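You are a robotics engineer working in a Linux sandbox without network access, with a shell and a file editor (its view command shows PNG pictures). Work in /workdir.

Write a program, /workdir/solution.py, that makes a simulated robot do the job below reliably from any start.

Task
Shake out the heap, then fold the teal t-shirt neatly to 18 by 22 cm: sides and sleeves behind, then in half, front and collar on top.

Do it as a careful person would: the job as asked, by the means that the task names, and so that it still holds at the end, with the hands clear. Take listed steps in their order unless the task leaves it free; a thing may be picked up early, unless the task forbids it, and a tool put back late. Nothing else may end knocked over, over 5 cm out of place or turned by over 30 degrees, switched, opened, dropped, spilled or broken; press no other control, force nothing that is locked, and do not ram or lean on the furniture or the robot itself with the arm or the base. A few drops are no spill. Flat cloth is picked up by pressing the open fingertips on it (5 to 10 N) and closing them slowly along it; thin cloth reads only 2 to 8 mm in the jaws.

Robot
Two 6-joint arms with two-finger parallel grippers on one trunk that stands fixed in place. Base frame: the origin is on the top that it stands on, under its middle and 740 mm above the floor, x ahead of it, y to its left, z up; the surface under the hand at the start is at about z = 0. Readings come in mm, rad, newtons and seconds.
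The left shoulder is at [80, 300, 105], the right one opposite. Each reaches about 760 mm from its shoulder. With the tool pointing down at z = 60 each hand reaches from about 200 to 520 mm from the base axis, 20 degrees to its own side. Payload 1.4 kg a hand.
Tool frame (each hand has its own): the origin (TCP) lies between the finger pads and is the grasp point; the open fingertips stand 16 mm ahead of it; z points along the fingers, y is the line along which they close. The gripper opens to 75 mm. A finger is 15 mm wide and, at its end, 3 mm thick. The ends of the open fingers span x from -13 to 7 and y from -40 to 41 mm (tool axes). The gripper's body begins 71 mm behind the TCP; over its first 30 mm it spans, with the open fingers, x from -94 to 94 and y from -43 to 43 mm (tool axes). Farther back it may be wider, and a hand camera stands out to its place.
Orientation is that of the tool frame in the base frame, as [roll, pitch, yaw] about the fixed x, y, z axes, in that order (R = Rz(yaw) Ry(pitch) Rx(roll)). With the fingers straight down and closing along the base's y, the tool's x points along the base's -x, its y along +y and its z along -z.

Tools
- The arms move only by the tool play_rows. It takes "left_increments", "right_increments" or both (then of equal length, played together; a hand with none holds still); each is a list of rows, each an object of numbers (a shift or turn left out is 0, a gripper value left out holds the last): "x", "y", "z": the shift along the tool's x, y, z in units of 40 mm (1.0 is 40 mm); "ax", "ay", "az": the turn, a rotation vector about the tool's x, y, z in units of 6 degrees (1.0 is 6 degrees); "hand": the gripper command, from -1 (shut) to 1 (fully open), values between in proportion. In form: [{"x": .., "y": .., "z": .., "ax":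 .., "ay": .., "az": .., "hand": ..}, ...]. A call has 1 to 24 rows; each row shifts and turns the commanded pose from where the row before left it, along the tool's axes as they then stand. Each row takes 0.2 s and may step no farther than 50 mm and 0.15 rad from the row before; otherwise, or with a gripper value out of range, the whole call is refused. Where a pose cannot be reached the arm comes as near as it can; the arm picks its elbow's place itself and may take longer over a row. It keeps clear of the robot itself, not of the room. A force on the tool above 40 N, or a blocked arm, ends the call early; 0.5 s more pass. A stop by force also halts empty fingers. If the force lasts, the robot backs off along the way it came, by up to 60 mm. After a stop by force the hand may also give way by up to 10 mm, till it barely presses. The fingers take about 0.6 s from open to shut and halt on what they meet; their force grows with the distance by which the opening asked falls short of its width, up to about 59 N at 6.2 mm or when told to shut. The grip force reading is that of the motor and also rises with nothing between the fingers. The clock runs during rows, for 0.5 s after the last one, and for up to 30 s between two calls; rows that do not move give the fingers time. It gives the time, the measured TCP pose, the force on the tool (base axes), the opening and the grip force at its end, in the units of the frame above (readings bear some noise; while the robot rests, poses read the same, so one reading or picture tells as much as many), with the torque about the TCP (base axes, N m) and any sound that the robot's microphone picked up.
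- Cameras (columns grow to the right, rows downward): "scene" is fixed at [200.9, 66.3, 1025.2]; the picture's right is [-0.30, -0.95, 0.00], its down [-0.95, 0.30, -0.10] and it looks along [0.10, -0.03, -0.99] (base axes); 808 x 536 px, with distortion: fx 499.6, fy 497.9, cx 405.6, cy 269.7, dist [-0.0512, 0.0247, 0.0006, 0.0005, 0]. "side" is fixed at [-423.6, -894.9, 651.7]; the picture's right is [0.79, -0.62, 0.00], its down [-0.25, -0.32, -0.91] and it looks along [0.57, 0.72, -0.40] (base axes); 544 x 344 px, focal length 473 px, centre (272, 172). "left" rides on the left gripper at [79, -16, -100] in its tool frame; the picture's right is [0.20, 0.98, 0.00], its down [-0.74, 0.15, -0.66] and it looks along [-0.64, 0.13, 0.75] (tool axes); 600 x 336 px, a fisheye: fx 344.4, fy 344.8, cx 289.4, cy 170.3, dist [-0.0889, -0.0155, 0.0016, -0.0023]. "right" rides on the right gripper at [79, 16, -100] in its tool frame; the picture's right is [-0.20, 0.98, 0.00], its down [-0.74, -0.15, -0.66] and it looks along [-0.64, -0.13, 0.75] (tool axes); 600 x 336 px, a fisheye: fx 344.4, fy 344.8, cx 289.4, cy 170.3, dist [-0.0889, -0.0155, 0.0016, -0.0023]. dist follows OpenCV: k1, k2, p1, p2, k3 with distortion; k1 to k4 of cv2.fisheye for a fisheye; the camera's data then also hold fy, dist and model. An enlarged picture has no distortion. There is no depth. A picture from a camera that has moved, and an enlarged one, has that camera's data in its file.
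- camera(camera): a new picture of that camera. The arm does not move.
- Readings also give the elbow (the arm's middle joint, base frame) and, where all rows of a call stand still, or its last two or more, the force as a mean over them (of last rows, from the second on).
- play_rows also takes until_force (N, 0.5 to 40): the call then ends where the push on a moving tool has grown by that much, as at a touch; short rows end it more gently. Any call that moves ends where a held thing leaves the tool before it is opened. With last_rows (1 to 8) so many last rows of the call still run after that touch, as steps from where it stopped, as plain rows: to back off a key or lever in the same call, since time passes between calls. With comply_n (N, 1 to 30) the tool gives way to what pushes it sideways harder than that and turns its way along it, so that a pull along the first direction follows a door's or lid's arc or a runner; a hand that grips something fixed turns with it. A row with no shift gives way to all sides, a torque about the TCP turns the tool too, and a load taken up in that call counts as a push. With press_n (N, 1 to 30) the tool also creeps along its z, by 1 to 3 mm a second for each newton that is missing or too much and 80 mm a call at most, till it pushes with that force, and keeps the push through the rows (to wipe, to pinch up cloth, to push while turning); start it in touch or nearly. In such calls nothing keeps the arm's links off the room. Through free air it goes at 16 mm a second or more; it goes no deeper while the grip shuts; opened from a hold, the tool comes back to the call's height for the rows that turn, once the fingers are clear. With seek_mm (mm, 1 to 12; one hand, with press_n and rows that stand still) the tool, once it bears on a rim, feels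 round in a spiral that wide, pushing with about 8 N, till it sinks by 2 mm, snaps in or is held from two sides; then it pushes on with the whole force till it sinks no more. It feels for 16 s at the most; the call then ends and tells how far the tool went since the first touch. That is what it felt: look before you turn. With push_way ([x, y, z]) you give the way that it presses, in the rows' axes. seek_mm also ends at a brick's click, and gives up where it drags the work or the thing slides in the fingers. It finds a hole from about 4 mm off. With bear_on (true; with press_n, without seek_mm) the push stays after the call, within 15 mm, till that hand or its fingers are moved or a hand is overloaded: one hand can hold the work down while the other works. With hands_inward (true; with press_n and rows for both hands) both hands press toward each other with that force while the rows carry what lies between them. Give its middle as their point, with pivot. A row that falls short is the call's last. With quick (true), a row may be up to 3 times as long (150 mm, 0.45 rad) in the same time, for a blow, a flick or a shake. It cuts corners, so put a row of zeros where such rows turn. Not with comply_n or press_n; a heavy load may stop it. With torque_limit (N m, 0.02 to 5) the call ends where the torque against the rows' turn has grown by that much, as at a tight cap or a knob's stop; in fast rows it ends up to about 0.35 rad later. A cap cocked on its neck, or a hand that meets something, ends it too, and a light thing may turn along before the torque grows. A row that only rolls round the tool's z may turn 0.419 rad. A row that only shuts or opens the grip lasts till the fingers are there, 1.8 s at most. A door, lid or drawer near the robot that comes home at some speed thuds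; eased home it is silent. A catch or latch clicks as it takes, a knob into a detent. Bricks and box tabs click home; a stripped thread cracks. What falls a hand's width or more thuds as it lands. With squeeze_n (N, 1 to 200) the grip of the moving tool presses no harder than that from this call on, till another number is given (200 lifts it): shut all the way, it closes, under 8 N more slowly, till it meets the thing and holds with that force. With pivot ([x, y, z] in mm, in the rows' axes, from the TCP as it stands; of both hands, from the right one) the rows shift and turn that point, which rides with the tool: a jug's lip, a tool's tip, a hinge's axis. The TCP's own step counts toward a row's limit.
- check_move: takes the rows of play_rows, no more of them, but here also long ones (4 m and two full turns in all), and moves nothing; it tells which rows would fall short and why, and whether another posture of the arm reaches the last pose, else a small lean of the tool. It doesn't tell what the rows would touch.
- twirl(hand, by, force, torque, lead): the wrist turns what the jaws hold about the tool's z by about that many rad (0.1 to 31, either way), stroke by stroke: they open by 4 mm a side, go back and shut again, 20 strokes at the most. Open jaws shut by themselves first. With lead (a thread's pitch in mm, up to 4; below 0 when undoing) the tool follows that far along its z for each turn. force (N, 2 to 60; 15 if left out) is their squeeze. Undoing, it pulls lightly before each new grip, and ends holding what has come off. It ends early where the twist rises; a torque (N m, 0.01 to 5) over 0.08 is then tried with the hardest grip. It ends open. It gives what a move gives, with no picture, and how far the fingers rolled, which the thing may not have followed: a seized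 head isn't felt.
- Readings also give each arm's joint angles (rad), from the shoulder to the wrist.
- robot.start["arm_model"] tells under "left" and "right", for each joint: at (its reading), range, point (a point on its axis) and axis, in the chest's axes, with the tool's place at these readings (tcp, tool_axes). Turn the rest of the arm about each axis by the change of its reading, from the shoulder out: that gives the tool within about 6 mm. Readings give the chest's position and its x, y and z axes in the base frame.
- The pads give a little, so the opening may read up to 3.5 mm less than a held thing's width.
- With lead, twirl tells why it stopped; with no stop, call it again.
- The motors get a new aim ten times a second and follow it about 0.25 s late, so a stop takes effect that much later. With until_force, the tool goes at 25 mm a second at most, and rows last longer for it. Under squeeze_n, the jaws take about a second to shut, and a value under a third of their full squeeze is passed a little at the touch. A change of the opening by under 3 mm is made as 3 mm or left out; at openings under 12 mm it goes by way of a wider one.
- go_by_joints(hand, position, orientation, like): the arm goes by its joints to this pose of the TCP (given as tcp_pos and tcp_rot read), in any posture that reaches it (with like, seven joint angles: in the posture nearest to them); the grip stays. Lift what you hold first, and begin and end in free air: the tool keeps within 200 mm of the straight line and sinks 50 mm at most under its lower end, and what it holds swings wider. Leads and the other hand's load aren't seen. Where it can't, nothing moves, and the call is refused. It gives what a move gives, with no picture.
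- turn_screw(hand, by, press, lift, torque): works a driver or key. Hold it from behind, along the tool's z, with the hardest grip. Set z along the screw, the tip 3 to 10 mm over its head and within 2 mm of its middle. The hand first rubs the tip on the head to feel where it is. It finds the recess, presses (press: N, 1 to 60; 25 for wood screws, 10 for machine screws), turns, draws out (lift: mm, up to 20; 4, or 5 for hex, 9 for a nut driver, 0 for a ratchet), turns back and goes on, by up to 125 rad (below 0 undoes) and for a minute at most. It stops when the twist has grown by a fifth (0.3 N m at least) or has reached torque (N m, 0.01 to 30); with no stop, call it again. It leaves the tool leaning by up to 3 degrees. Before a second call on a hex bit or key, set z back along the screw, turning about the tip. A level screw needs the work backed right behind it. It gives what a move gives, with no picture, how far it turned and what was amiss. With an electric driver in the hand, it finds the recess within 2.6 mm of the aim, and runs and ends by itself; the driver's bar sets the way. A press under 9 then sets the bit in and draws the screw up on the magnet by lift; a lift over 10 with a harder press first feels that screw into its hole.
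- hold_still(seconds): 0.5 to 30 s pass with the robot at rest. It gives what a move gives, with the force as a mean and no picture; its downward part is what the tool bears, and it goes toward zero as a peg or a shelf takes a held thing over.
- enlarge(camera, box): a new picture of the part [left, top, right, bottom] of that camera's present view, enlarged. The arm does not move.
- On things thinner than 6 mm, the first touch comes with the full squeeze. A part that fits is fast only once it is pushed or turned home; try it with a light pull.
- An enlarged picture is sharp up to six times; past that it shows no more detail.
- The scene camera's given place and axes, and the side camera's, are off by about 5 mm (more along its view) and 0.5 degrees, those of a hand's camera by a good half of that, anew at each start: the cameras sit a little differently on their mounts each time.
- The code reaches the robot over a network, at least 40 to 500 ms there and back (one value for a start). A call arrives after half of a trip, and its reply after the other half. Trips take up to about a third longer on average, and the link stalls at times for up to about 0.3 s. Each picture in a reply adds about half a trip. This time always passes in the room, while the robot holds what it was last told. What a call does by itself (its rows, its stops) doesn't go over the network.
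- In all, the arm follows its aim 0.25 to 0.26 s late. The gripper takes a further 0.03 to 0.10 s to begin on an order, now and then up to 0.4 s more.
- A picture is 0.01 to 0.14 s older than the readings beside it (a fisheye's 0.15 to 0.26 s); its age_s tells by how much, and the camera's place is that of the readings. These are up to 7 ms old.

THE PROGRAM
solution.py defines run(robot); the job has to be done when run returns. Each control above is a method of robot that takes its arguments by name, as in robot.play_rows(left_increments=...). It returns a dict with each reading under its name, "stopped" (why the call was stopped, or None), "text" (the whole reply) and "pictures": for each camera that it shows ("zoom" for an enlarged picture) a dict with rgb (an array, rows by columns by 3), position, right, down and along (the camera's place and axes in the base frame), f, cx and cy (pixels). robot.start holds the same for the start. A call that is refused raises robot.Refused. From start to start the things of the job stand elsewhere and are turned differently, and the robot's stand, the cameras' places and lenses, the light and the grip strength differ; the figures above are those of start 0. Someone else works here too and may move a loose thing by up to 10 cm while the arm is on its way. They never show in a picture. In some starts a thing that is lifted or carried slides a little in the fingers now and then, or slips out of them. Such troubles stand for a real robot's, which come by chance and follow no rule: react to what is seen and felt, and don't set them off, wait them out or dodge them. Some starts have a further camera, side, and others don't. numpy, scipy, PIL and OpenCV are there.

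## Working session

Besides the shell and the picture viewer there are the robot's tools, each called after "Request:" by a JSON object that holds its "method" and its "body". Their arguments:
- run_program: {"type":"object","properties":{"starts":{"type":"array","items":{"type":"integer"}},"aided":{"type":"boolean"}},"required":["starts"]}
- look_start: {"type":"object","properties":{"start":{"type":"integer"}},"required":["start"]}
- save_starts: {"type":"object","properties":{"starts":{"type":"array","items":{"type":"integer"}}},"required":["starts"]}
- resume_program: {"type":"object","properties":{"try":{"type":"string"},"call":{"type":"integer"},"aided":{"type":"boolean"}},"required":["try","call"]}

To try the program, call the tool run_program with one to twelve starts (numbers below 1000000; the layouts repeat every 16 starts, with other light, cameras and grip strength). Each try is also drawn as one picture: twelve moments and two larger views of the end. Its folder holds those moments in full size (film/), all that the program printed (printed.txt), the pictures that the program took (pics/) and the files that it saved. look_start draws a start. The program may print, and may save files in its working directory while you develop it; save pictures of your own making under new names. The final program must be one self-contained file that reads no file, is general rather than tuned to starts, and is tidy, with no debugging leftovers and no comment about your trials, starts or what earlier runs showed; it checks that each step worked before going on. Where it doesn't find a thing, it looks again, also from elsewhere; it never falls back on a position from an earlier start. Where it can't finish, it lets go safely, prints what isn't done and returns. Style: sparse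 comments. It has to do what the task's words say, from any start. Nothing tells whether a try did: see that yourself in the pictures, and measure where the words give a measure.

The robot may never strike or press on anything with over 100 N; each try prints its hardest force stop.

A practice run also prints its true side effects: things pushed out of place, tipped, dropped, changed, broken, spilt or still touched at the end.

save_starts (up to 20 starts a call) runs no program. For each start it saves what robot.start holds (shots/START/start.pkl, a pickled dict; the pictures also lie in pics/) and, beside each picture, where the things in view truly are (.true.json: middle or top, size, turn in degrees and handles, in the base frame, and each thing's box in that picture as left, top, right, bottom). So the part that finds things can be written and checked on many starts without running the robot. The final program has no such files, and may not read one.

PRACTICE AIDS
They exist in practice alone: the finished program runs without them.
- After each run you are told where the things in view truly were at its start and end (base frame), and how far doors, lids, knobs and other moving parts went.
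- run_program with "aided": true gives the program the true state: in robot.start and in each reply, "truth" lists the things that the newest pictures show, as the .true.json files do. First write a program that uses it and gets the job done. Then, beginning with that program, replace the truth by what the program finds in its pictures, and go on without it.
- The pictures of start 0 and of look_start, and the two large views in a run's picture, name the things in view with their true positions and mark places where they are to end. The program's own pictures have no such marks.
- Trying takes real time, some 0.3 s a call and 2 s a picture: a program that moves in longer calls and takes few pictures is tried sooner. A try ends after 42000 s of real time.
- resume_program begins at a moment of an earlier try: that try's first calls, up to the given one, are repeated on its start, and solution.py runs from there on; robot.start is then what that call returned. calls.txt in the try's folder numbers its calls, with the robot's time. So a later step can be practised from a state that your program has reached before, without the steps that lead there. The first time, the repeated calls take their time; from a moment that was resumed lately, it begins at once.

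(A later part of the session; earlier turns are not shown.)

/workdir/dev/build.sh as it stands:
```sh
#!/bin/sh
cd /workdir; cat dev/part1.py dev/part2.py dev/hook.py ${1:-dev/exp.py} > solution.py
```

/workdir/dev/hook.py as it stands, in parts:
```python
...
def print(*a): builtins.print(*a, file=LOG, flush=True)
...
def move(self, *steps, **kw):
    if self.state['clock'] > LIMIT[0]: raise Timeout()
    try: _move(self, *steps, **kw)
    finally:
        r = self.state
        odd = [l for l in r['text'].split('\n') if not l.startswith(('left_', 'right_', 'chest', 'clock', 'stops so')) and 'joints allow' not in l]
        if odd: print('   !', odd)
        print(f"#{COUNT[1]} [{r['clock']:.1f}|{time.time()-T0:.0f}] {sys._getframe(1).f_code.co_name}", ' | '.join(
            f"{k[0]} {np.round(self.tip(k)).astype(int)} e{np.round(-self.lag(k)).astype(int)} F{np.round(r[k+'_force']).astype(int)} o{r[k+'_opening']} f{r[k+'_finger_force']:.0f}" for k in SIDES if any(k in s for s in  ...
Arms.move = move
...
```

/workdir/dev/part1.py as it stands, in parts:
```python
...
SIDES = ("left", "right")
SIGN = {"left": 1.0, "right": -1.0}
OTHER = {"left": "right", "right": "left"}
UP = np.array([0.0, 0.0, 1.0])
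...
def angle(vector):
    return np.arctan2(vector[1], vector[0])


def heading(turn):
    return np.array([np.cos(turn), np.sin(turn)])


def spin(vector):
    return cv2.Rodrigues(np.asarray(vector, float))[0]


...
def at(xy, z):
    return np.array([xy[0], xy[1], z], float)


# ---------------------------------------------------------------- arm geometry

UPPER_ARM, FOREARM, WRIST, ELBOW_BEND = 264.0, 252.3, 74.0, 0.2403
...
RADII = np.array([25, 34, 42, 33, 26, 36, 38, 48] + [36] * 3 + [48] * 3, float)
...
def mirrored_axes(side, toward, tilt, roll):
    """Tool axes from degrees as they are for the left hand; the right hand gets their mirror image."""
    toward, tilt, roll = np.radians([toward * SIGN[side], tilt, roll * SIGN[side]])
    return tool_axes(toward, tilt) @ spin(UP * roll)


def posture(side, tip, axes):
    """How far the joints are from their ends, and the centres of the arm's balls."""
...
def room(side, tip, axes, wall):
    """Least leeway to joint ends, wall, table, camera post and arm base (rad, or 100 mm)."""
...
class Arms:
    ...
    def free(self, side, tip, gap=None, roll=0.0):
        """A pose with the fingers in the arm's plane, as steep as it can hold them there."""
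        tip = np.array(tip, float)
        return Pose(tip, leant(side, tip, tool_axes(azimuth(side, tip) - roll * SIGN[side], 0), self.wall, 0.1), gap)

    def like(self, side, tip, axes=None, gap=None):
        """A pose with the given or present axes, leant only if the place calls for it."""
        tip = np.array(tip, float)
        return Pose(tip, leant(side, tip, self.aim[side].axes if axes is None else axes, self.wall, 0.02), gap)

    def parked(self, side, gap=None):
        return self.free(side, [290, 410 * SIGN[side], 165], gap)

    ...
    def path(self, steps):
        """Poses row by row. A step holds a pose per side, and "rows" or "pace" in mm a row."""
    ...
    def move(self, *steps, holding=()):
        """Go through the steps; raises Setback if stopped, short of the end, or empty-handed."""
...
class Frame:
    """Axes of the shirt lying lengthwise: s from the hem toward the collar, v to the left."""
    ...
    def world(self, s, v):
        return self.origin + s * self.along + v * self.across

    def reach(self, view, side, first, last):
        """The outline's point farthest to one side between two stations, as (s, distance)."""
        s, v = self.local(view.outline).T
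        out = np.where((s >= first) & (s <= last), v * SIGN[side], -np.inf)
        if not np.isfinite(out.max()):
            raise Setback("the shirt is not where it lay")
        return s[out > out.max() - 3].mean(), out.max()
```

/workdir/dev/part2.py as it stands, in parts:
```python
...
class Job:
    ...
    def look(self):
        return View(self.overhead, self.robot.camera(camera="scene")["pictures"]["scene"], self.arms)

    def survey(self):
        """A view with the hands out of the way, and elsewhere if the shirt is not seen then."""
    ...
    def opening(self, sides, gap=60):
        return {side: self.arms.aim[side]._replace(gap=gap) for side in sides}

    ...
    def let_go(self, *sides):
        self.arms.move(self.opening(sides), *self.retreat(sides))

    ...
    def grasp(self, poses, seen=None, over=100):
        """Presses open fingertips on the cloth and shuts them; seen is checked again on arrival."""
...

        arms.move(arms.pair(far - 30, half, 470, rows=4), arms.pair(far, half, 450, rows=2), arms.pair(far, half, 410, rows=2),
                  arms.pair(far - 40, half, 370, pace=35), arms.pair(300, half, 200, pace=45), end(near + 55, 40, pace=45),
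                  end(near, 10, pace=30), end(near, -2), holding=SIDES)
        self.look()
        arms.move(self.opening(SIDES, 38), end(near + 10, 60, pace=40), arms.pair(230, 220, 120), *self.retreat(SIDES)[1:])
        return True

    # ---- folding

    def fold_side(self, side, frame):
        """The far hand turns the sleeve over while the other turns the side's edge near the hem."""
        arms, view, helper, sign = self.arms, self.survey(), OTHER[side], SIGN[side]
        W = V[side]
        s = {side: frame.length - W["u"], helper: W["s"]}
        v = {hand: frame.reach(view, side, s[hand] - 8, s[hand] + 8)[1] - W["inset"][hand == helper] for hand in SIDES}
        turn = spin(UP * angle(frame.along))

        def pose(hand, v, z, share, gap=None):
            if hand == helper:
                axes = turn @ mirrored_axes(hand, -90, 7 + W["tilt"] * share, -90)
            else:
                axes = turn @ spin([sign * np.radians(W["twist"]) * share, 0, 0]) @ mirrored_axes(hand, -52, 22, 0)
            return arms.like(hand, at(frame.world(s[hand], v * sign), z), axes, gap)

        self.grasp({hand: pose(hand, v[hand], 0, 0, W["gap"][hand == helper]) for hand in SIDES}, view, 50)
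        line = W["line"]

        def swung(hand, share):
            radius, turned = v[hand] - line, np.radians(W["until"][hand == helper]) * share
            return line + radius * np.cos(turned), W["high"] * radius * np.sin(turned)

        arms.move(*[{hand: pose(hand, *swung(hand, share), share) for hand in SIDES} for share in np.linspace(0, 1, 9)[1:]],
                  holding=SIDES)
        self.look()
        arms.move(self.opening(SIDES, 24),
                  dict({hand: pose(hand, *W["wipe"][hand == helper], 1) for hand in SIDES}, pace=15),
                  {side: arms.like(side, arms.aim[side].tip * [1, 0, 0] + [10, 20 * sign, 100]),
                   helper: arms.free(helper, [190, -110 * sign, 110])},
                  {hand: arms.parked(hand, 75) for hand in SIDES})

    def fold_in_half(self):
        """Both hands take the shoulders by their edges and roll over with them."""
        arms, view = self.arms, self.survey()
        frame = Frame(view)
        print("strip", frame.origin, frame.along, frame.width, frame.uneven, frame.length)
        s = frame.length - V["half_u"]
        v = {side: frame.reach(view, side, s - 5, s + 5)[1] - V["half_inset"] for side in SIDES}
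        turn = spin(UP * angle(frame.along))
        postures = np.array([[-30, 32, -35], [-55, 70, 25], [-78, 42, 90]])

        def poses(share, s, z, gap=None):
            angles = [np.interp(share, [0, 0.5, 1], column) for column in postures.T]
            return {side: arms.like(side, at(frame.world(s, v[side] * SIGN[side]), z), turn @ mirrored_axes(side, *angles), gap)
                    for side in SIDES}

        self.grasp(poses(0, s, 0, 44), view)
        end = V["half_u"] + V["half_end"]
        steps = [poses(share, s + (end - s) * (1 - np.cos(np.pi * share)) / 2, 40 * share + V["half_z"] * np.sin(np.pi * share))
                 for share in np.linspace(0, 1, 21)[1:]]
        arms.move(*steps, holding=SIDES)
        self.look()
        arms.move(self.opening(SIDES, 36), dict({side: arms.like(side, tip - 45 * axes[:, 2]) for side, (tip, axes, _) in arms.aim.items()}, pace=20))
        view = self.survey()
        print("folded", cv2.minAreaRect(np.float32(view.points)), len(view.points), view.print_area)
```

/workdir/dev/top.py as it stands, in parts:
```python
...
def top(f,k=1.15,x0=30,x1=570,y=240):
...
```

View /tmp/m.png

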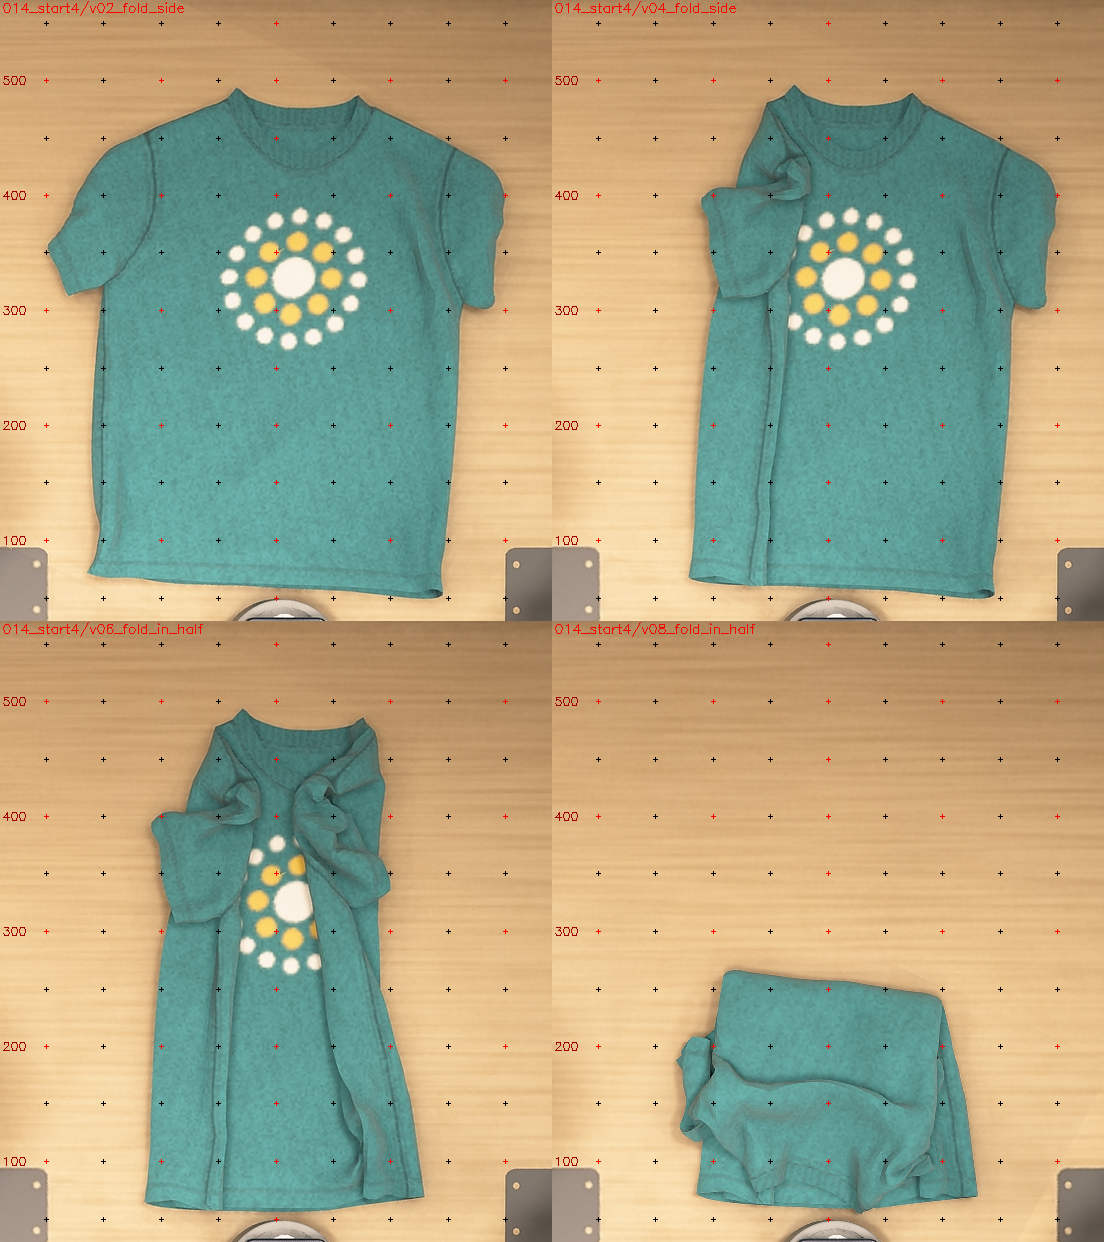

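```bash
cd /workdir; python3 - <<'E'
import re
p=open('dev/part2.py').read()
a=p.index('    # ---- folding')
p=p[:a]+'''    # ---- folding

    def fold_side(self, side, frame):
        """The far hand turns the sleeve over while the other turns the side's edge near the hem."""
        arms, view, helper, sign = self.arms, self.survey(), OTHER[side], SIGN[side]
        W = V[side]
        s = {side: frame.length - W["u"], helper: W["s"]}
        edge = {hand: frame.reach(view, side, s[hand] - 8, s[hand] + 8)[1] for hand in SIDES}
        turn = spin(UP * angle(frame.along))

        def pose(hand, v, z, share, gap=None):
            if hand == helper:
                axes = mirrored_axes(hand, -90, 7 + W["tilt"] * share, -90)
            else:
                axes = spin([sign * np.radians(W["twist"]) * share, 0, 0]) @ mirrored_axes(hand, *W["own"], 0)
            return arms.like(hand, at(frame.world(s[hand], v * sign), z), turn @ axes, gap)

        self.grasp({hand: pose(hand, edge[hand] - W["inset"][hand == helper], 0, 0, W["gap"][hand == helper]) for hand in SIDES}, view, 50)
        arcs = {hand: swing(edge[hand] - W["held"][hand == helper], W["line"][hand == helper], W["low"][hand == helper], 9) for hand in SIDES}
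        arms.move(*[{hand: pose(hand, *arcs[hand][row], (row + 1) / 9) for hand in SIDES} for row in range(9)], holding=SIDES)
        self.look()
        end = {hand: arcs[hand][-1] for hand in SIDES}
        arms.move({hand: pose(hand, *end[hand], 1, 22) for hand in SIDES},
                  dict({hand: pose(hand, *end[hand] + W["wipe"][hand == helper], 1) for hand in SIDES}, pace=15),
                  {side: arms.like(side, at(frame.world(s[side] + 15, end[side][0] * sign), 100)),
                   helper: arms.free(helper, [190, -110 * sign, 110])},
                  {hand: arms.parked(hand, 75) for hand in SIDES})

    def fold_in_half(self):
        """Both hands take the shoulders by their edges and roll over with them."""
        arms, view = self.arms, self.survey()
        frame = Frame(view)
        print("strip", frame.origin, frame.along, frame.width, frame.uneven, frame.length)
        s = frame.length - V["half_u"]
        v = {side: frame.reach(view, side, s - 5, s + 5)[1] - V["half_inset"] for side in SIDES}
        turn = spin(UP * angle(frame.along))
        postures = np.array([[-30, 32, -35], [-55, 70, 25], [-78, 42, 90]])

        def poses(share, s, z, gap=None):
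            angles = [np.interp(share, [0, 0.5, 1], column) for column in postures.T]
            return {side: arms.like(side, at(frame.world(s, v[side] * SIGN[side]), z), turn @ mirrored_axes(side, *angles), gap)
                    for side in SIDES}

        self.grasp(poses(0, s, 0, V["half_gap"]), view)
        arc = swing(s, frame.length / 2 + V["half_line"], V["half_low"], 20)
        arms.move(*[poses((row + 1) / 20, *place) for row, place in enumerate(arc)], holding=SIDES)
        self.look()
        arms.move(self.opening(SIDES, 36), dict({side: arms.like(side, tip - 45 * axes[:, 2]) for side, (tip, axes, _) in arms.aim.items()}, pace=20))
        view = self.survey()
        print("folded", cv2.minAreaRect(np.float32(view.points)), len(view.points), view.print_area)
'''
open('dev/part2.py','w').write(p)
p=open('dev/part1.py').read()
p=p.replace('''# ---------------------------------------------------------------- arm geometry
''','''def swing(start, line, low, rows):
    """Places and heights of a pinch that turns cloth over a fold line; taut only at its low end."""
    radius = start - line
    turned = (np.pi - np.arcsin(min(low / radius, 0.8))) * np.arange(1, rows + 1) / rows
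    slack = 1 - 0.12 * np.sin(np.pi * turned / turned[-1])
    return np.c_[line + radius * slack * np.cos(turned), radius * slack * np.sin(turned)]


# ---------------------------------------------------------------- arm geometry
''')
open('dev/part1.py','w').write(p)
E
cat > dev/exp.py <<'E'
V = dict(relax=10, hem_taut=6, far=522, near=84, half_u=48, half_inset=10, half_gap=38, half_line=2, half_low=32,
         left=dict(u=125, s=85, own=(-15,-14), inset=(10, 8), gap=(38, 36), held=(12, 12), tilt=28, twist=15, line=(88, 86), low=(25, 20), wipe=((-35, 0), (-35, -3))),
         right=dict(u=145, s=85, own=(-15,-14), inset=(10, 8), gap=(38, 36), held=(12, 12), tilt=28, twist=15, line=(88, 86), low=(25, 20), wipe=((-35, 0), (-35, -3))))
def experiment(job):
    LIMIT[0] = job.arms.state['clock'] + 100
    frame = Frame(job.survey())
    print('frame', frame.origin, frame.along, frame.width, frame.uneven, frame.length)
    for side in SIDES: job.fold_side(side, frame)
    job.fold_in_half()
E
sh dev/build.sh; cat dev/fake3.py; F=runs/014_start4/v02*.pkl; S=/tmp/synth_strip.pkl; python3 dev/fake3.py 4 $F $F $F $F $F $S | grep -E '\?|FAKE|Error|Trace'
```

```text
"""kinematic stand-in that feeds given saved pictures in turn: fake3.py START pkl..."""
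import sys,os,pickle,runpy,numpy as np
sys.path.insert(0,'/workdir/dev')
from fake import Fake
class F(Fake):
    def camera(s,camera):
        f=sys._getframe(1); names=[]
        while f: names.append(f.f_code.co_name); f=f.f_back
        if 'grasp' not in names: s.i+=1
        d=pickle.load(open(s.files[min(s.i,len(s.files)-1)],'rb'))
        r=s.reply(); r['pictures'][camera]=d['scene']; s.t+=.3; return r
    def reply(s):
        r=Fake.reply(s); tip={k:s.p[k]+s.R[k]@[-3,0,16] for k in s.p}
        for k in s.p: r[k+'_tcp_pos'][2]+=max(0,2-tip[k][2])
        return r
no=int(sys.argv[1]); files=[os.path.abspath(f) for f in sys.argv[2:]]
d=f'/tmp/fake/x_start{no}'; os.makedirs(d,exist_ok=True); os.chdir(d)
r=F(no%16); r.i=-1; r.files=files
runpy.run_path('/workdir/solution.py')['run'](r); print(open('log.txt').read())
    ? arms apart (-20, 'row', 8, 'balls', 11, 5)
    ? arms apart (-9, 'row', 0, 'balls', 11, 5)
    ? arms apart (6, 'row', 0, 'balls', 11, 5)
    ? arms apart (-3, 'row', 8, 'balls', 8, 5)
    ? arms apart (-5, 'row', 1, 'balls', 8, 5)
    ? arms apart (1, 'row', 8, 'balls', 5, 11)
    ? arms apart (13, 'row', 0, 'balls', 5, 11)
    ? arms apart (2, 'row', 5, 'balls', 5, 4)
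    ? arms apart (12, 'row', 5, 'balls', 2, 4)
```

```bash
cd /workdir; cat > dev/clr.py <<'E'
exec(open('/workdir/dev/part1.py').read())
import itertools
def test(u,hs,own,twist,h0,h1,htow=-90,hroll=-90,wall=545,frames=((62,10,-3),(62,-12,3),(70,0,0)),ve=200,detail=False):
    worst=(999,); rm=9
    for (x0,y0,a) in frames:
        a=np.radians(a); al=heading(a); ac=heading(a+np.pi/2); turn=spin(UP*a)
        W=lambda s,v:np.array([x0,y0])+s*al+v*ac
        A=[(ve-10,50),(ve-10,0)]+list(swing(ve-12,88,25,9)); B=[(147,50),(147,0)]+list(swing(143,86,20,9))
        A.append(A[-1]+[-30,0]); B.append(B[-1]+[-30,0]); sh=[0,0]+list(np.arange(1,10)/9)+[1]
        for i,(p,q,t) in enumerate(zip(A,B,sh)):
            ax=turn@spin([np.radians(twist)*t,0,0])@mirrored_axes('left',*own,0); tip=at(W(425-u,p[0]),p[1])
            bx=turn@mirrored_axes('right',htow,h0+(h1-h0)*t,hroll); tb=at(W(hs,q[0]),q[1])
            b1,b2=posture('left',tip,ax)[1],posture('right',tb,bx)[1]
            d=np.linalg.norm(b1[:,None]-b2,axis=2)-RADII[:,None]-RADII
            worst=min(worst,(round(d.min()),i,*map(int,np.unravel_index(d.argmin(),d.shape))))
            rm=min(rm,room('left',tip,ax,wall),room('right',tb,bx,wall))
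    return worst,round(rm,2)
if __name__=='__main__':
    print('old',test(92,85,(-52,22),15,7,35))
    out=[]
    for own in [(t,k) for t in(-40,-25,-10,10,25) for k in(-14,0,14,28)]:
        for tw in (0,15):
            for h in ((7,35),(7,10),(14,50),(14,20)):
                for hs in (65,85):
                    w,r=test(130,hs,own,tw,*h); out.append((w[0],r,own,tw,h,hs,w[1:]))
    out.sort(reverse=True)
    for o in [o for o in out if o[1]>0][:40]: print(o)
E
time python3 dev/clr.py
```

```text
old ((40, 0, 9, 5), np.float64(-0.11))
real	0m4.856s
user	0m5.015s
sys	0m0.032s
```

```bash
cd /workdir; python3 - <<'E'
s=open('dev/clr.py').read()
s=s.replace("worst=(999,); rm=9","worst=(999,); rm=np.array([9.,9.])").replace("rm=min(rm,room('left',tip,ax,wall),room('right',tb,bx,wall))","rm=np.minimum(rm,[room('left',tip,ax,wall),room('right',tb,bx,wall)])").replace("round(rm,2)","tuple(rm.round(2).tolist())").replace("if o[1]>0]","if o[1][0]>0]")
open('dev/clr.py','w').write(s)
E
python3 dev/clr.py
```

```text
old ((40, 0, 9, 5), (0.2, -0.11))
(47, (0.44, -0.31), (-40, 14), 0, (14, 50), 65, (0, 9, 5))
(47, (0.12, -0.31), (-40, 14), 15, (14, 50), 65, (0, 9, 5))
(46, (0.43, -0.31), (-25, 14), 0, (14, 50), 65, (0, 9, 5))
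(42, (0.44, -0.11), (-40, 14), 0, (14, 50), 85, (0, 9, 5))
(42, (0.12, -0.11), (-40, 14), 15, (14, 50), 85, (0, 9, 5))
(40, (0.46, -0.31), (-40, 28), 15, (14, 50), 65, (0, 10, 5))
(40, (0.46, -0.31), (-40, 28), 0, (14, 50), 65, (0, 10, 5))
(40, (0.46, -0.32), (-40, 28), 0, (14, 20), 65, (0, 10, 5))
(40, (0.44, -0.31), (-40, 14), 0, (7, 35), 65, (0, 9, 5))
(40, (0.44, -0.32), (-40, 14), 0, (14, 20), 65, (10, 4, 2))
(40, (0.12, -0.31), (-40, 14), 15, (7, 35), 65, (0, 9, 5))
(39, (0.06, -0.11), (-25, 0), 0, (14, 50), 85, (0, 11, 5))
(39, (0.03, -0.11), (-40, 0), 0, (14, 50), 85, (0, 11, 5))
(36, (0.16, -0.32), (25, 0), 0, (14, 20), 65, (0, 4, 2))
(35, (0.44, -0.11), (-40, 14), 0, (7, 35), 85, (0, 9, 5))
(34, (0.43, -0.11), (-25, 14), 0, (14, 50), 85, (10, 4, 2))
(33, (0.46, -0.11), (-40, 28), 15, (14, 50), 85, (0, 10, 5))
(33, (0.46, -0.11), (-40, 28), 0, (14, 50), 85, (0, 10, 5))
(33, (0.16, -0.31), (25, 0), 0, (14, 50), 65, (7, 4, 5))
(33, (0.11, -0.31), (-25, 14), 15, (14, 50), 65, (10, 4, 2))
(32, (0.46, -0.31), (-25, 28), 0, (14, 50), 65, (0, 10, 5))
(32, (0.14, -0.31), (10, 0), 0, (14, 50), 65, (0, 11, 5))
(31, (0.44, -0.32), (-40, 14), 0, (7, 10), 65, (10, 4, 2))
(29, (0.46, -0.31), (-40, 28), 15, (7, 35), 65, (0, 10, 5))
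(29, (0.46, -0.31), (-40, 28), 0, (7, 35), 65, (0, 10, 5))
(29, (0.46, -0.32), (-40, 28), 0, (7, 10), 65, (0, 10, 5))
(29, (0.43, -0.31), (-25, 14), 0, (7, 35), 65, (10, 4, 2))
(29, (0.14, -0.32), (10, 0), 0, (14, 20), 65, (10, 4, 2))
(28, (0.1, -0.11), (-10, 0), 0, (14, 50), 85, (7, 4, 5))
(28, (0.1, -0.31), (-10, 0), 0, (14, 50), 65, (0, 11, 5))
(27, (0.12, -0.11), (-40, 14), 15, (7, 35), 85, (10, 4, 2))
(26, (0.46, -0.11), (-25, 28), 0, (14, 50), 85, (0, 10, 5))
(26, (0.1, -0.32), (-10, 0), 0, (14, 20), 65, (10, 4, 2))
(26, (0.06, -0.31), (-25, 0), 0, (14, 50), 65, (0, 11, 5))
(26, (0.06, -0.32), (-25, 0), 0, (14, 20), 65, (0, 11, 5))
(26, (0.03, -0.31), (-40, 0), 0, (14, 50), 65, (0, 11, 5))
(26, (0.03, -0.32), (-40, 0), 0, (14, 20), 65, (0, 11, 5))
(25, (0.03, -0.11), (-40, 0), 0, (7, 35), 85, (0, 11, 5))
(24, (0.46, -0.32), (-40, 28), 15, (14, 20), 65, (10, 4, 2))
(24, (0.44, -0.12), (-40, 14), 0, (14, 20), 85, (10, 4, 2))
```

```bash
cd /workdir; python3 - <<'E'
import sys; sys.path.insert(0,'dev')
from clr import *
for u in (120,130,145):
  for own in ((-28,8),(-35,12),(-20,5)):
    for tw in (0,12):
      print(u,own,tw,[test(u,hs,own,tw,11,45) for hs in (88,98)])
E
```

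```text
120 (-28, 8) 0 [((38, 0, 9, 5), (0.23, -0.09)), ((34, 0, 9, 5), (0.23, 0.01))]
120 (-28, 8) 12 [((32, 10, 4, 2), (-0.17, -0.09)), ((25, 10, 4, 2), (-0.17, 0.01))]
120 (-35, 12) 0 [((37, 0, 9, 5), (0.34, -0.09)), ((35, 0, 9, 5), (0.34, 0.01))]
120 (-35, 12) 12 [((37, 0, 9, 5), (0.09, -0.09)), ((33, 10, 4, 2), (0.09, 0.01))]
120 (-20, 5) 0 [((35, 7, 4, 5), (0.16, -0.09)), ((29, 7, 4, 5), (0.16, 0.01))]
120 (-20, 5) 12 [((24, 8, 4, 5), (-0.22, -0.09)), ((17, 7, 4, 5), (-0.22, 0.01))]
130 (-28, 8) 0 [((36, 0, 9, 5), (0.27, -0.09)), ((31, 10, 4, 2), (0.27, 0.01))]
130 (-28, 8) 12 [((25, 10, 4, 2), (-0.05, -0.09)), ((19, 10, 4, 2), (-0.05, 0.01))]
130 (-35, 12) 0 [((37, 0, 9, 5), (0.38, -0.09)), ((36, 0, 9, 5), (0.38, 0.01))]
130 (-35, 12) 12 [((33, 10, 4, 2), (0.13, -0.09)), ((27, 10, 4, 2), (0.13, 0.01))]
130 (-20, 5) 0 [((29, 10, 4, 2), (0.2, -0.09)), ((22, 10, 4, 2), (0.2, 0.01))]
130 (-20, 5) 12 [((18, 7, 4, 5), (-0.23, -0.09)), ((11, 8, 4, 5), (-0.23, 0.01))]
145 (-28, 8) 0 [((28, 10, 4, 2), (0.33, -0.09)), ((24, 10, 4, 2), (0.33, 0.01))]
145 (-28, 8) 12 [((16, 10, 4, 2), (0.04, -0.09)), ((10, 10, 4, 2), (0.04, 0.01))]
145 (-35, 12) 0 [((35, 0, 10, 5), (0.44, -0.09)), ((29, 0, 10, 5), (0.44, 0.01))]
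145 (-35, 12) 12 [((24, 10, 4, 2), (0.18, -0.09)), ((20, 10, 4, 2), (0.18, 0.01))]
145 (-20, 5) 0 [((20, 10, 4, 2), (0.26, -0.09)), ((15, 10, 4, 2), (0.26, 0.01))]
145 (-20, 5) 12 [((8, 10, 4, 2), (-0.12, -0.09)), ((2, 10, 4, 2), (-0.12, 0.01))]
```

```bash
cd /workdir; sed -i 's/own=(-15,-14)/own=(-33,12)/; s/s=85/s=92/; s/tilt=28, twist=15/tilt=34, twist=8/' dev/exp.py; sed -i 's/-90, 7 + W\["tilt"\]/-90, 11 + W["tilt"]/' dev/part2.py; sh dev/build.sh; F=runs/014_start4/v02*.pkl; S=/tmp/synth_strip.pkl; python3 dev/fake3.py 4 $F $F $F $F $F $S | grep -E '\?|FAKE|Error|Trace|^#'
```

```text
#1 [1.5|0] survey l [290 410 165] e[0 0 0] F[0 0 0] o75.0 f0 | r [ 290 -410  165] e[0 0 0] F[0 0 0] o75.0 f0
#2    v01_experiment area 132707 print 8314 open 0.19 top 97.0 [[256, -158, 2], [264, -99, 1], [247, -41, 1], [327, -174, 1], [294, -106, 61]]
#3    v02_fold_side area 132707 print 8314 open 0.19 top 97.0 [[256, -158, 2], [264, -99, 1], [247, -41, 1], [327, -174, 1], [294, -106, 61]]
#5 [4.9|0] grasp l [372 179  50] e[0 0 0] F[0 0 0] o38.0 f0 | r [165 150  50] e[0 0 0] F[0 0 0] o36.0 f0
#7 [6.5|0] grasp l [372 179   2] e[0 0 9] F[0 0 0] o38.0 f0 | r [165 150   2] e[0 0 9] F[0 0 0] o36.0 f0
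#8 [7.4|0] grasp l [372 179   2] e[0 0 9] F[0 0 0] o4 f0 | r [165 150   2] e[0 0 9] F[0 0 0] o4 f0
#9 [10.1|0] fold_side l [359 -17  25] e[0 0 0] F[0 0 0] o4 f0 | r [158  36  20] e[0 0 0] F[0 0 0] o4 f0
#10    v03_fold_side area 132707 print 8314 open 0.19 top 97.0 [[256, -158, 2], [264, -99, 1], [247, -41, 1], [327, -174, 1], [294, -106, 61]]
    ? arms apart (12, 'row', 8, 'balls', 10, 5)
#12 [15.0|0] fold_side l [290 410 165] e[0 0 0] F[0 0 0] o75.0 f0 | r [ 290 -410  165] e[0 0 0] F[0 0 0] o75.0 f0
#13    v04_fold_side area 132707 print 8314 open 0.19 top 97.0 [[256, -158, 2], [264, -99, 1], [247, -41, 1], [327, -174, 1], [294, -106, 61]]
#15 [18.1|0] grasp l [ 146 -142   50] e[0 0 0] F[0 0 0] o36.0 f0 | r [ 329 -177   50] e[0 0 0] F[0 0 0] o38.0 f0
#17 [19.7|0] grasp l [ 146 -142    2] e[0 0 9] F[0 0 0] o36.0 f0 | r [ 329 -177    2] e[0 0 9] F[0 0 0] o38.0 f0
#18 [20.6|0] grasp l [ 146 -142    2] e[0 0 9] F[0 0 0] o4 f0 | r [ 329 -177    2] e[0 0 9] F[0 0 0] o4 f0
#19 [23.3|0] fold_side l [154 -30  20] e[0 0 0] F[0 0 0] o4 f0 | r [339 -21  25] e[0 0 0] F[0 0 0] o4 f0
#20    v05_fold_side area 132707 print 8314 open 0.19 top 97.0 [[256, -158, 2], [264, -99, 1], [247, -41, 1], [327, -174, 1], [294, -106, 61]]
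#22 [27.8|1] fold_side l [290 410 165] e[0 0 0] F[0 0 0] o75.0 f0 | r [ 290 -410  165] e[0 0 0] F[0 0 0] o75.0 f0
#23    v06_fold_in_half area 78140 print 0 open 0.19 top 97.0 [[256, -158, 2], [264, -99, 1], [247, -41, 1], [327, -174, 1], [294, -106, 61]]
#25 [30.3|1] grasp l [461  80 100] e[0 0 0] F[0 0 0] o38.0 f0 | r [461 -80 100] e[0 0 0] F[0 0 0] o38.0 f0
#27 [32.1|1] grasp l [461  80   2] e[0 0 9] F[0 0 0] o38.0 f0 | r [461 -80   2] e[0 0 9] F[0 0 0] o38.0 f0
#28 [33.0|1] grasp l [461  80   2] e[0 0 9] F[0 0 0] o4 f0 | r [461 -80   2] e[0 0 9] F[0 0 0] o4 f0
#29 [37.7|1] fold_in_half l [129  80  32] e[0 0 0] F[0 0 0] o4 f0 | r [129 -80  32] e[0 0 0] F[0 0 0] o4 f0
#30    v07_fold_in_half area 78140 print 0 open 0.19 top 97.0 [[256, -158, 2], [264, -99, 1], [247, -41, 1], [327, -174, 1], [294, -106, 61]]
#32 [39.8|1] fold_in_half l [123 109  65] e[0 0 0] F[0 0 0] o36.0 f0 | r [ 123 -109   65] e[0 0 0] F[0 0 0] o36.0 f0
#33 [43.3|1] survey l [290 410 165] e[0 0 0] F[0 0 0] o75.0 f0 | r [ 290 -410  165] e[0 0 0] F[0 0 0] o75.0 f0
#34    v08_fold_in_half area 78140 print 0 open 0.19 top 97.0 [[256, -158, 2], [264, -99, 1], [247, -41, 1], [327, -174, 1], [294, -106, 61]]
```

```bash
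cd /workdir; sed -i 's/at(frame.world(s\[side\] + 15, end\[side\]\[0\] \* sign), 100)/at(frame.world(s[side] + 15, (end[side][0] + 10) * sign), 100)/; s/arms.free(helper, \[190, -110 \* sign, 110\])/arms.like(helper, at(frame.world(s[helper] + 15, -100 * sign), 90))/' dev/part2.py; sh dev/build.sh; F=runs/014_start4/v02*.pkl; S=/tmp/synth_strip.pkl; python3 dev/fake3.py 4 $F $F $F $F $F $S | grep -E '\?|FAKE|Error|Trace'
```

```text
(no output)
```

Request:
{"method": "resume_program", "body": {"try": "013_start4", "call": 39, "aided": true}}

```text
start 4: the program ran to its end; ended at 90 s after 17 calls; force stops 0; side effects: tee is still touched; picture: runs/015_start4/film.png
truly, at the start (base frame, mm): teal t-shirt middle [280.0, -130.0, 32.0], its own corners (two of the hem, then the upper outer ends) [[256.0, -158.0, 2.0], [264.0, -99.0, 1.0], [247.0, -41.0, 1.0], [327.0, -174.0, 1.0]], the middle of its top edge [294.0, -106.0, 61.0], 19% lying open; black diamond middle [260.0, -567.0, 17.0], turned -106.0 degrees; beige diamond middle [185.0, -567.0, 8.0], turned -68.0 degrees; gold diamond middle [260.0, -652.0, 13.0], turned -64.0 degrees; beige diamond middle [110.0, -567.0, 8.0], turned -94.0 degrees; black diamond middle [185.0, -652.0, 17.0], turned -111.0 degrees
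truly, at the end (base frame, mm): teal t-shirt middle [280.0, -34.0, 7.0], its own corners (two of the hem, then the upper outer ends) [[53.0, 30.0, 15.0], [58.0, -156.0, 7.0], [391.0, -150.0, 1.0], [359.0, 9.0, 15.0]], the middle of its top edge [477.0, -16.0, 2.0], 68% lying open; beige diamond middle [110.0, -567.0, 8.0], turned -94.0 degrees
```

```bash
cd /workdir; cat > dev/show.sh <<'E'
#!/bin/sh
# show.sh RUNDIR : log and metric views
cd /workdir; R=$(ls -d runs/$1* | tail -1); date; cut -c1-220 $R/log.txt | tail -n +2; shift
F=""; for n in "$@"; do F="$F $(ls $R/v$n*.pkl)"; done
python3 dev/top.py /tmp/m.png 3 $F
E
chmod +x dev/show.sh; dev/show.sh 015 03 04 05 06 07 08
```

```text
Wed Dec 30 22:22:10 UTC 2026
#1    v01_experiment area 132722 print 8296 open 0.9 top 29.0 [[72, 166, 9], [51, -140, 6], [393, -146, 1], [366, 154, 1], [479, -16, 2]]
frame [63.91  9.71] [ 1.   -0.07] 309.3390871845401 10.33908718454012 421.6859634062225
#2    v02_fold_side area 132719 print 8284 open 0.9 top 29.0 [[72, 166, 9], [51, -140, 6], [393, -146, 1], [366, 154, 1], [479, -16, 2]]
    pinch left [372.27 178.57] closing 53 fingers [ 0.17 -0.12 -0.98]
    pinch right [165.31 150.49] closing 86 fingers [ 0.01  0.19 -0.98]
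#4 [75.4|18] grasp l [372 185  55] e[-1  7  5] F[1 1 0] o38.0 f0 | r [162 151  56] e[-3  0  6] F[2 1 0] o35.6 f0
#6 [76.8|41] grasp l [381 181   6] e[ 8  2 13] F[1 1 4] o38.0 f0 | r [162 154  10] e[-3  3 17] F[1 1 6] o35.6 f0
#7 [77.8|76] grasp l [380 179   6] e[ 8  1 13] F[-1  0  2] o2.0 f55 | r [162 154   8] e[-3  4 15] F[ 0 -1  3] o1.6 f55
#8 [80.4|152] fold_side l [360 -14  33] e[1 3 8] F[-2  2  0] o2.0 f55 | r [154  38  21] e[-4  2  1] F[ 0  1 -1] o1.6 f55
#9    v03_fold_side area 54789 print 638 open 0.7 top 41.0 [[59, 44, 15], [51, -140, 5], [393, -146, 1], [361, 12, 16], [478, -15, 2]]
#11 [84.2|208] fold_side l [294 413 165] e[4 3 0] F[-2 -2 -2] o74.9 f0 | r [ 288 -404  163] e[-2  6 -2] F[-2  2 -2] o75.0 f0
#12    v04_fold_side area 102515 print 4332 open 0.7 top 45.0 [[59, 43, 15], [51, -140, 5], [393, -146, 1], [361, 11, 15], [478, -15, 2]]
    pinch left [ 146.24 -141.13] closing 86 fingers [-0.01 -0.19 -0.98]
    pinch right [ 328.95 -177.37] closing 119 fingers [ 0.18  0.1  -0.98]
#14 [87.0|217] grasp l [ 154 -137   59] e[7 4 9] F[-1  5 -2] o35.9 f0 | r [ 327 -177   54] e[-2  0  4] F[-2 -1  0] o38.0 f0
#16 [88.4|230] grasp l [ 155 -144   14] e[ 9 -2 21] F[0 1 5] o36.0 f0 | r [ 330 -175    2] e[1 2 9] F[1 0 6] o38.0 f0
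#17 [90.0|269] grasp l [ 154 -144   12] e[ 8 -3 19] F[0 0 4] o0.0 f42 | r [ 328 -171    2] e[-1  6  9] F[0 0 8] o4.5 f41
Traceback (most recent call last):
  File "solution.py", line 825, in run
    try: experiment(Job(Spy(robot)))
         ~~~~~~~~~~^^^^^^^^^^^^^^^^^
  File "solution.py", line 834, in experiment
    for side in SIDES: job.fold_side(side, frame)
                       ~~~~~~~~~~~~~^^^^^^^^^^^^^
  File "solution.py", line 715, in fold_side
    self.grasp({hand: pose(hand, edge[hand] - W["inset"][hand == helper], 0, 0, W["gap"][hand == helper]) for hand in SIDES}, view, 50)
    ~~~~~~~~~~^^^^^^^^^^^^^^^^^^^^^^^^^^^^^^^^^^^^^^^^^^^^^^^^^^^^^^^^^^^^^^^^^^^^^^^^^^^^^^^^^^^^^^^^^^^^^^^^^^^^^^^^^^^^^^^^^^^^^^^^^
  File "solution.py", line 806, in grasp
    return _grasp(self, poses, *a)
  File "solution.py", line 542, in grasp
    arms.move(self.opening(poses, 0), holding=poses)
    ~~~~~~~~~^^^^^^^^^^^^^^^^^^^^^^^^^^^^^^^^^^^^^^^
  File "solution.py", line 766, in move
    try: _move(self, *steps, **kw)
         ~~~~~^^^^^^^^^^^^^^^^^^^^
  File "solution.py", line 259, in move
    raise Setback(f"the {side} hand holds no cloth")
<run_path>.Setback: the left hand holds no cloth
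ls: cannot access 'runs/015_start4/v05*.pkl': No such file or directory
ls: cannot access 'runs/015_start4/v06*.pkl': No such file or directory
ls: cannot access 'runs/015_start4/v07*.pkl': No such file or directory
ls: cannot access 'runs/015_start4/v08*.pkl': No such file or directory
```

View /tmp/m.png

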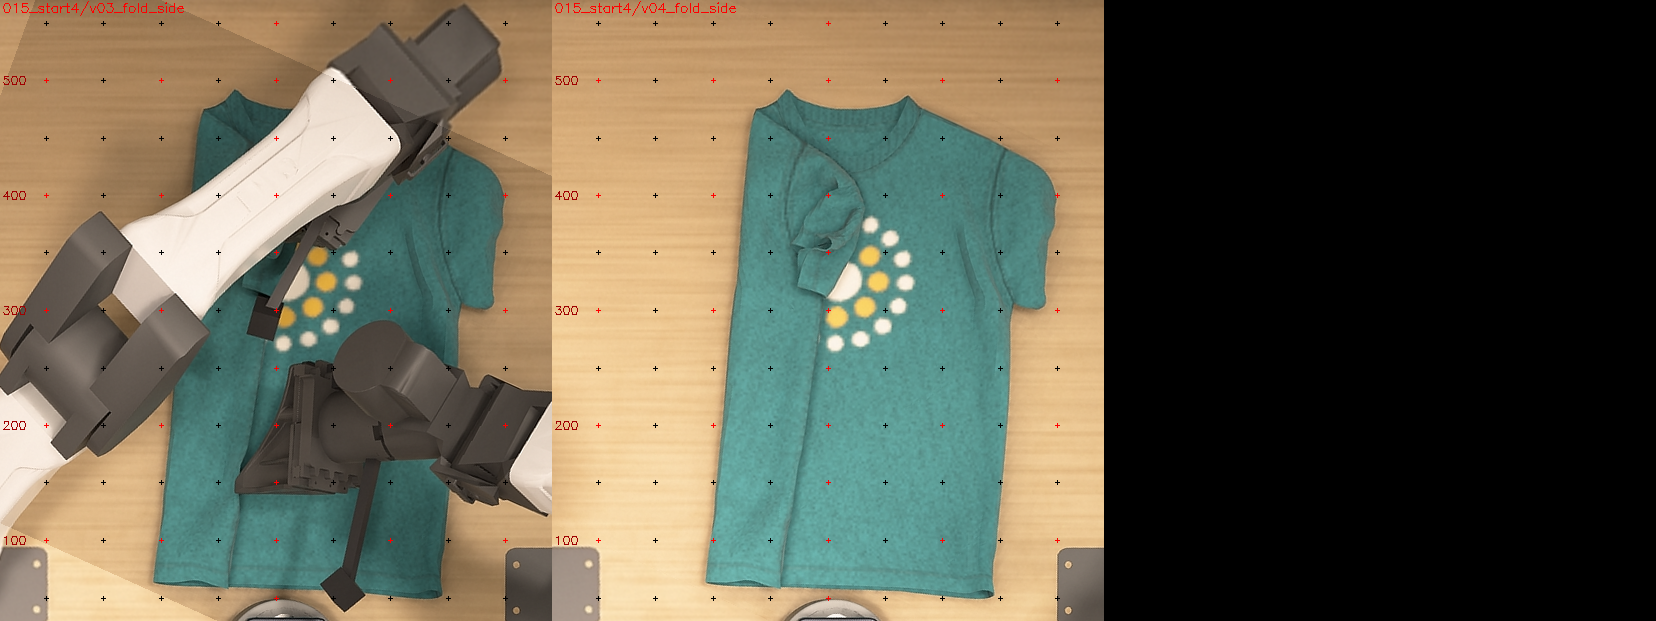

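```bash
cd /workdir; python3 - <<'E'
import sys; sys.path.insert(0,'dev')
from clr import *
for u in (125,145):
  for h0 in (-4,0,4):
      print(u,h0,[test(u,hs,(-33,12),8,h0,45) for hs in (92,98)])
s=open('dev/hook.py').read()
s=s.replace("""f{r[k+'_finger_force']:.0f}\"""","""f{r[k+'_finger_force']:.0f} t{np.degrees(np.arcsin(self.pose(k).axes[2,1])):.0f}\"""")
open('dev/hook.py','w').write(s)
E
sed -i 's/-90, 11 + W\["tilt"\] \* share/-90, W["level"] + W["tilt"] * share/' dev/part2.py; sed -i 's/tilt=34/level=0, tilt=45/; s/line=(88, 86)/line=(92, 81)/' dev/exp.py; sh dev/build.sh; F=runs/014_start4/v02*.pkl; S=/tmp/synth_strip.pkl; python3 dev/fake3.py 4 $F $F $F $F $F $S | grep -E '\?|FAKE|Error|Trace|grasp'
```

```text
125 -4 [((7, 0, 9, 6), (0.19, -0.11)), ((5, 0, 9, 6), (0.19, -0.13))]
125 0 [((22, 0, 9, 6), (0.19, -0.05)), ((20, 0, 9, 6), (0.19, 0.01))]
125 4 [((33, 0, 9, 5), (0.19, -0.05)), ((30, 10, 4, 2), (0.19, 0.01))]
145 -4 [((3, 0, 9, 6), (0.27, -0.11)), ((2, 0, 9, 6), (0.27, -0.13))]
145 0 [((19, 0, 9, 6), (0.27, -0.05)), ((18, 0, 9, 6), (0.27, 0.01))]
145 4 [((23, 10, 4, 2), (0.27, -0.05)), ((21, 10, 4, 2), (0.27, 0.01))]
#5 [4.9|0] grasp l [372 179  50] e[0 0 0] F[0 0 0] o38.0 f0 t0 | r [165 150  50] e[0 0 0] F[0 0 0] o36.0 f0 t0
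#7 [6.5|0] grasp l [372 179   2] e[0 0 9] F[0 0 0] o38.0 f0 t0 | r [165 150   2] e[0 0 9] F[0 0 0] o36.0 f0 t0
#8 [7.4|0] grasp l [372 179   2] e[0 0 9] F[0 0 0] o4 f0 t0 | r [165 150   2] e[0 0 9] F[0 0 0] o4 f0 t0
#15 [17.1|0] grasp l [ 146 -142   50] e[0 0 0] F[0 0 0] o36.0 f0 t-0 | r [ 329 -177   50] e[0 0 0] F[0 0 0] o38.0 f0 t-0
#17 [18.7|0] grasp l [ 146 -142    2] e[0 0 9] F[0 0 0] o36.0 f0 t-0 | r [ 329 -177    2] e[0 0 9] F[0 0 0] o38.0 f0 t-0
#18 [19.6|0] grasp l [ 146 -142    2] e[0 0 9] F[0 0 0] o4 f0 t-0 | r [ 329 -177    2] e[0 0 9] F[0 0 0] o4 f0 t-0
#25 [28.5|1] grasp l [461  80 100] e[0 0 0] F[0 0 0] o38.0 f0 t-18 | r [461 -80 100] e[0 0 0] F[0 0 0] o38.0 f0 t18
#27 [30.3|1] grasp l [461  80   2] e[0 0 9] F[0 0 0] o38.0 f0 t-18 | r [461 -80   2] e[0 0 9] F[0 0 0] o38.0 f0 t18
#28 [31.2|1] grasp l [461  80   2] e[0 0 9] F[0 0 0] o4 f0 t-18 | r [461 -80   2] e[0 0 9] F[0 0 0] o4 f0 t18
```

```bash
cd /workdir; python3 - <<'E'
s=open('dev/exp.py').read()
s=s.replace("    for side in SIDES: job.fold_side(side, frame)\n","""    for side in SIDES:
        try: job.fold_side(side, frame)
        except Setback as e:
            print('setback', e); job.let_go(*SIDES); V[side]['inset'] = (12, 14); job.fold_side(side, frame)
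""")
open('dev/exp.py','w').write(s)
E
sh dev/build.sh
```

```text
(no output)
```

Request:
{"method": "resume_program", "body": {"try": "013_start4", "call": 39, "aided": true}}

```text
start 4: the program ran to its end; ended at 112 s after 34 calls; force stops 0; side effects: none; picture: runs/016_start4/film.png
truly, at the start (base frame, mm): teal t-shirt middle [280.0, -130.0, 32.0], its own corners (two of the hem, then the upper outer ends) [[256.0, -158.0, 2.0], [264.0, -99.0, 1.0], [247.0, -41.0, 1.0], [327.0, -174.0, 1.0]], the middle of its top edge [294.0, -106.0, 61.0], 19% lying open; black diamond middle [260.0, -567.0, 17.0], turned -106.0 degrees; beige diamond middle [185.0, -567.0, 8.0], turned -68.0 degrees; gold diamond middle [260.0, -652.0, 13.0], turned -64.0 degrees; beige diamond middle [110.0, -567.0, 8.0], turned -94.0 degrees; black diamond middle [185.0, -652.0, 17.0], turned -111.0 degrees
truly, at the end (base frame, mm): teal t-shirt middle [175.0, 4.0, 17.0], its own corners (two of the hem, then the upper outer ends) [[62.0, 11.0, 18.0], [63.0, -20.0, 15.0], [190.0, -100.0, 34.0], [239.0, 84.0, 27.0]], the middle of its top edge [95.0, 10.0, 20.0], 26% lying open; black diamond middle [260.0, -567.0, 17.0], turned -106.0 degrees; beige diamond middle [185.0, -567.0, 8.0], turned -68.0 degrees; beige diamond middle [110.0, -567.0, 8.0], turned -94.0 degrees; gold diamond middle [260.0, -652.0, 13.0], turned -64.0 degrees; black diamond middle [185.0, -652.0, 17.0], turned -111.0 degrees; beige diamond middle [110.0, -652.0, 8.0], turned -70.0 degrees
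```

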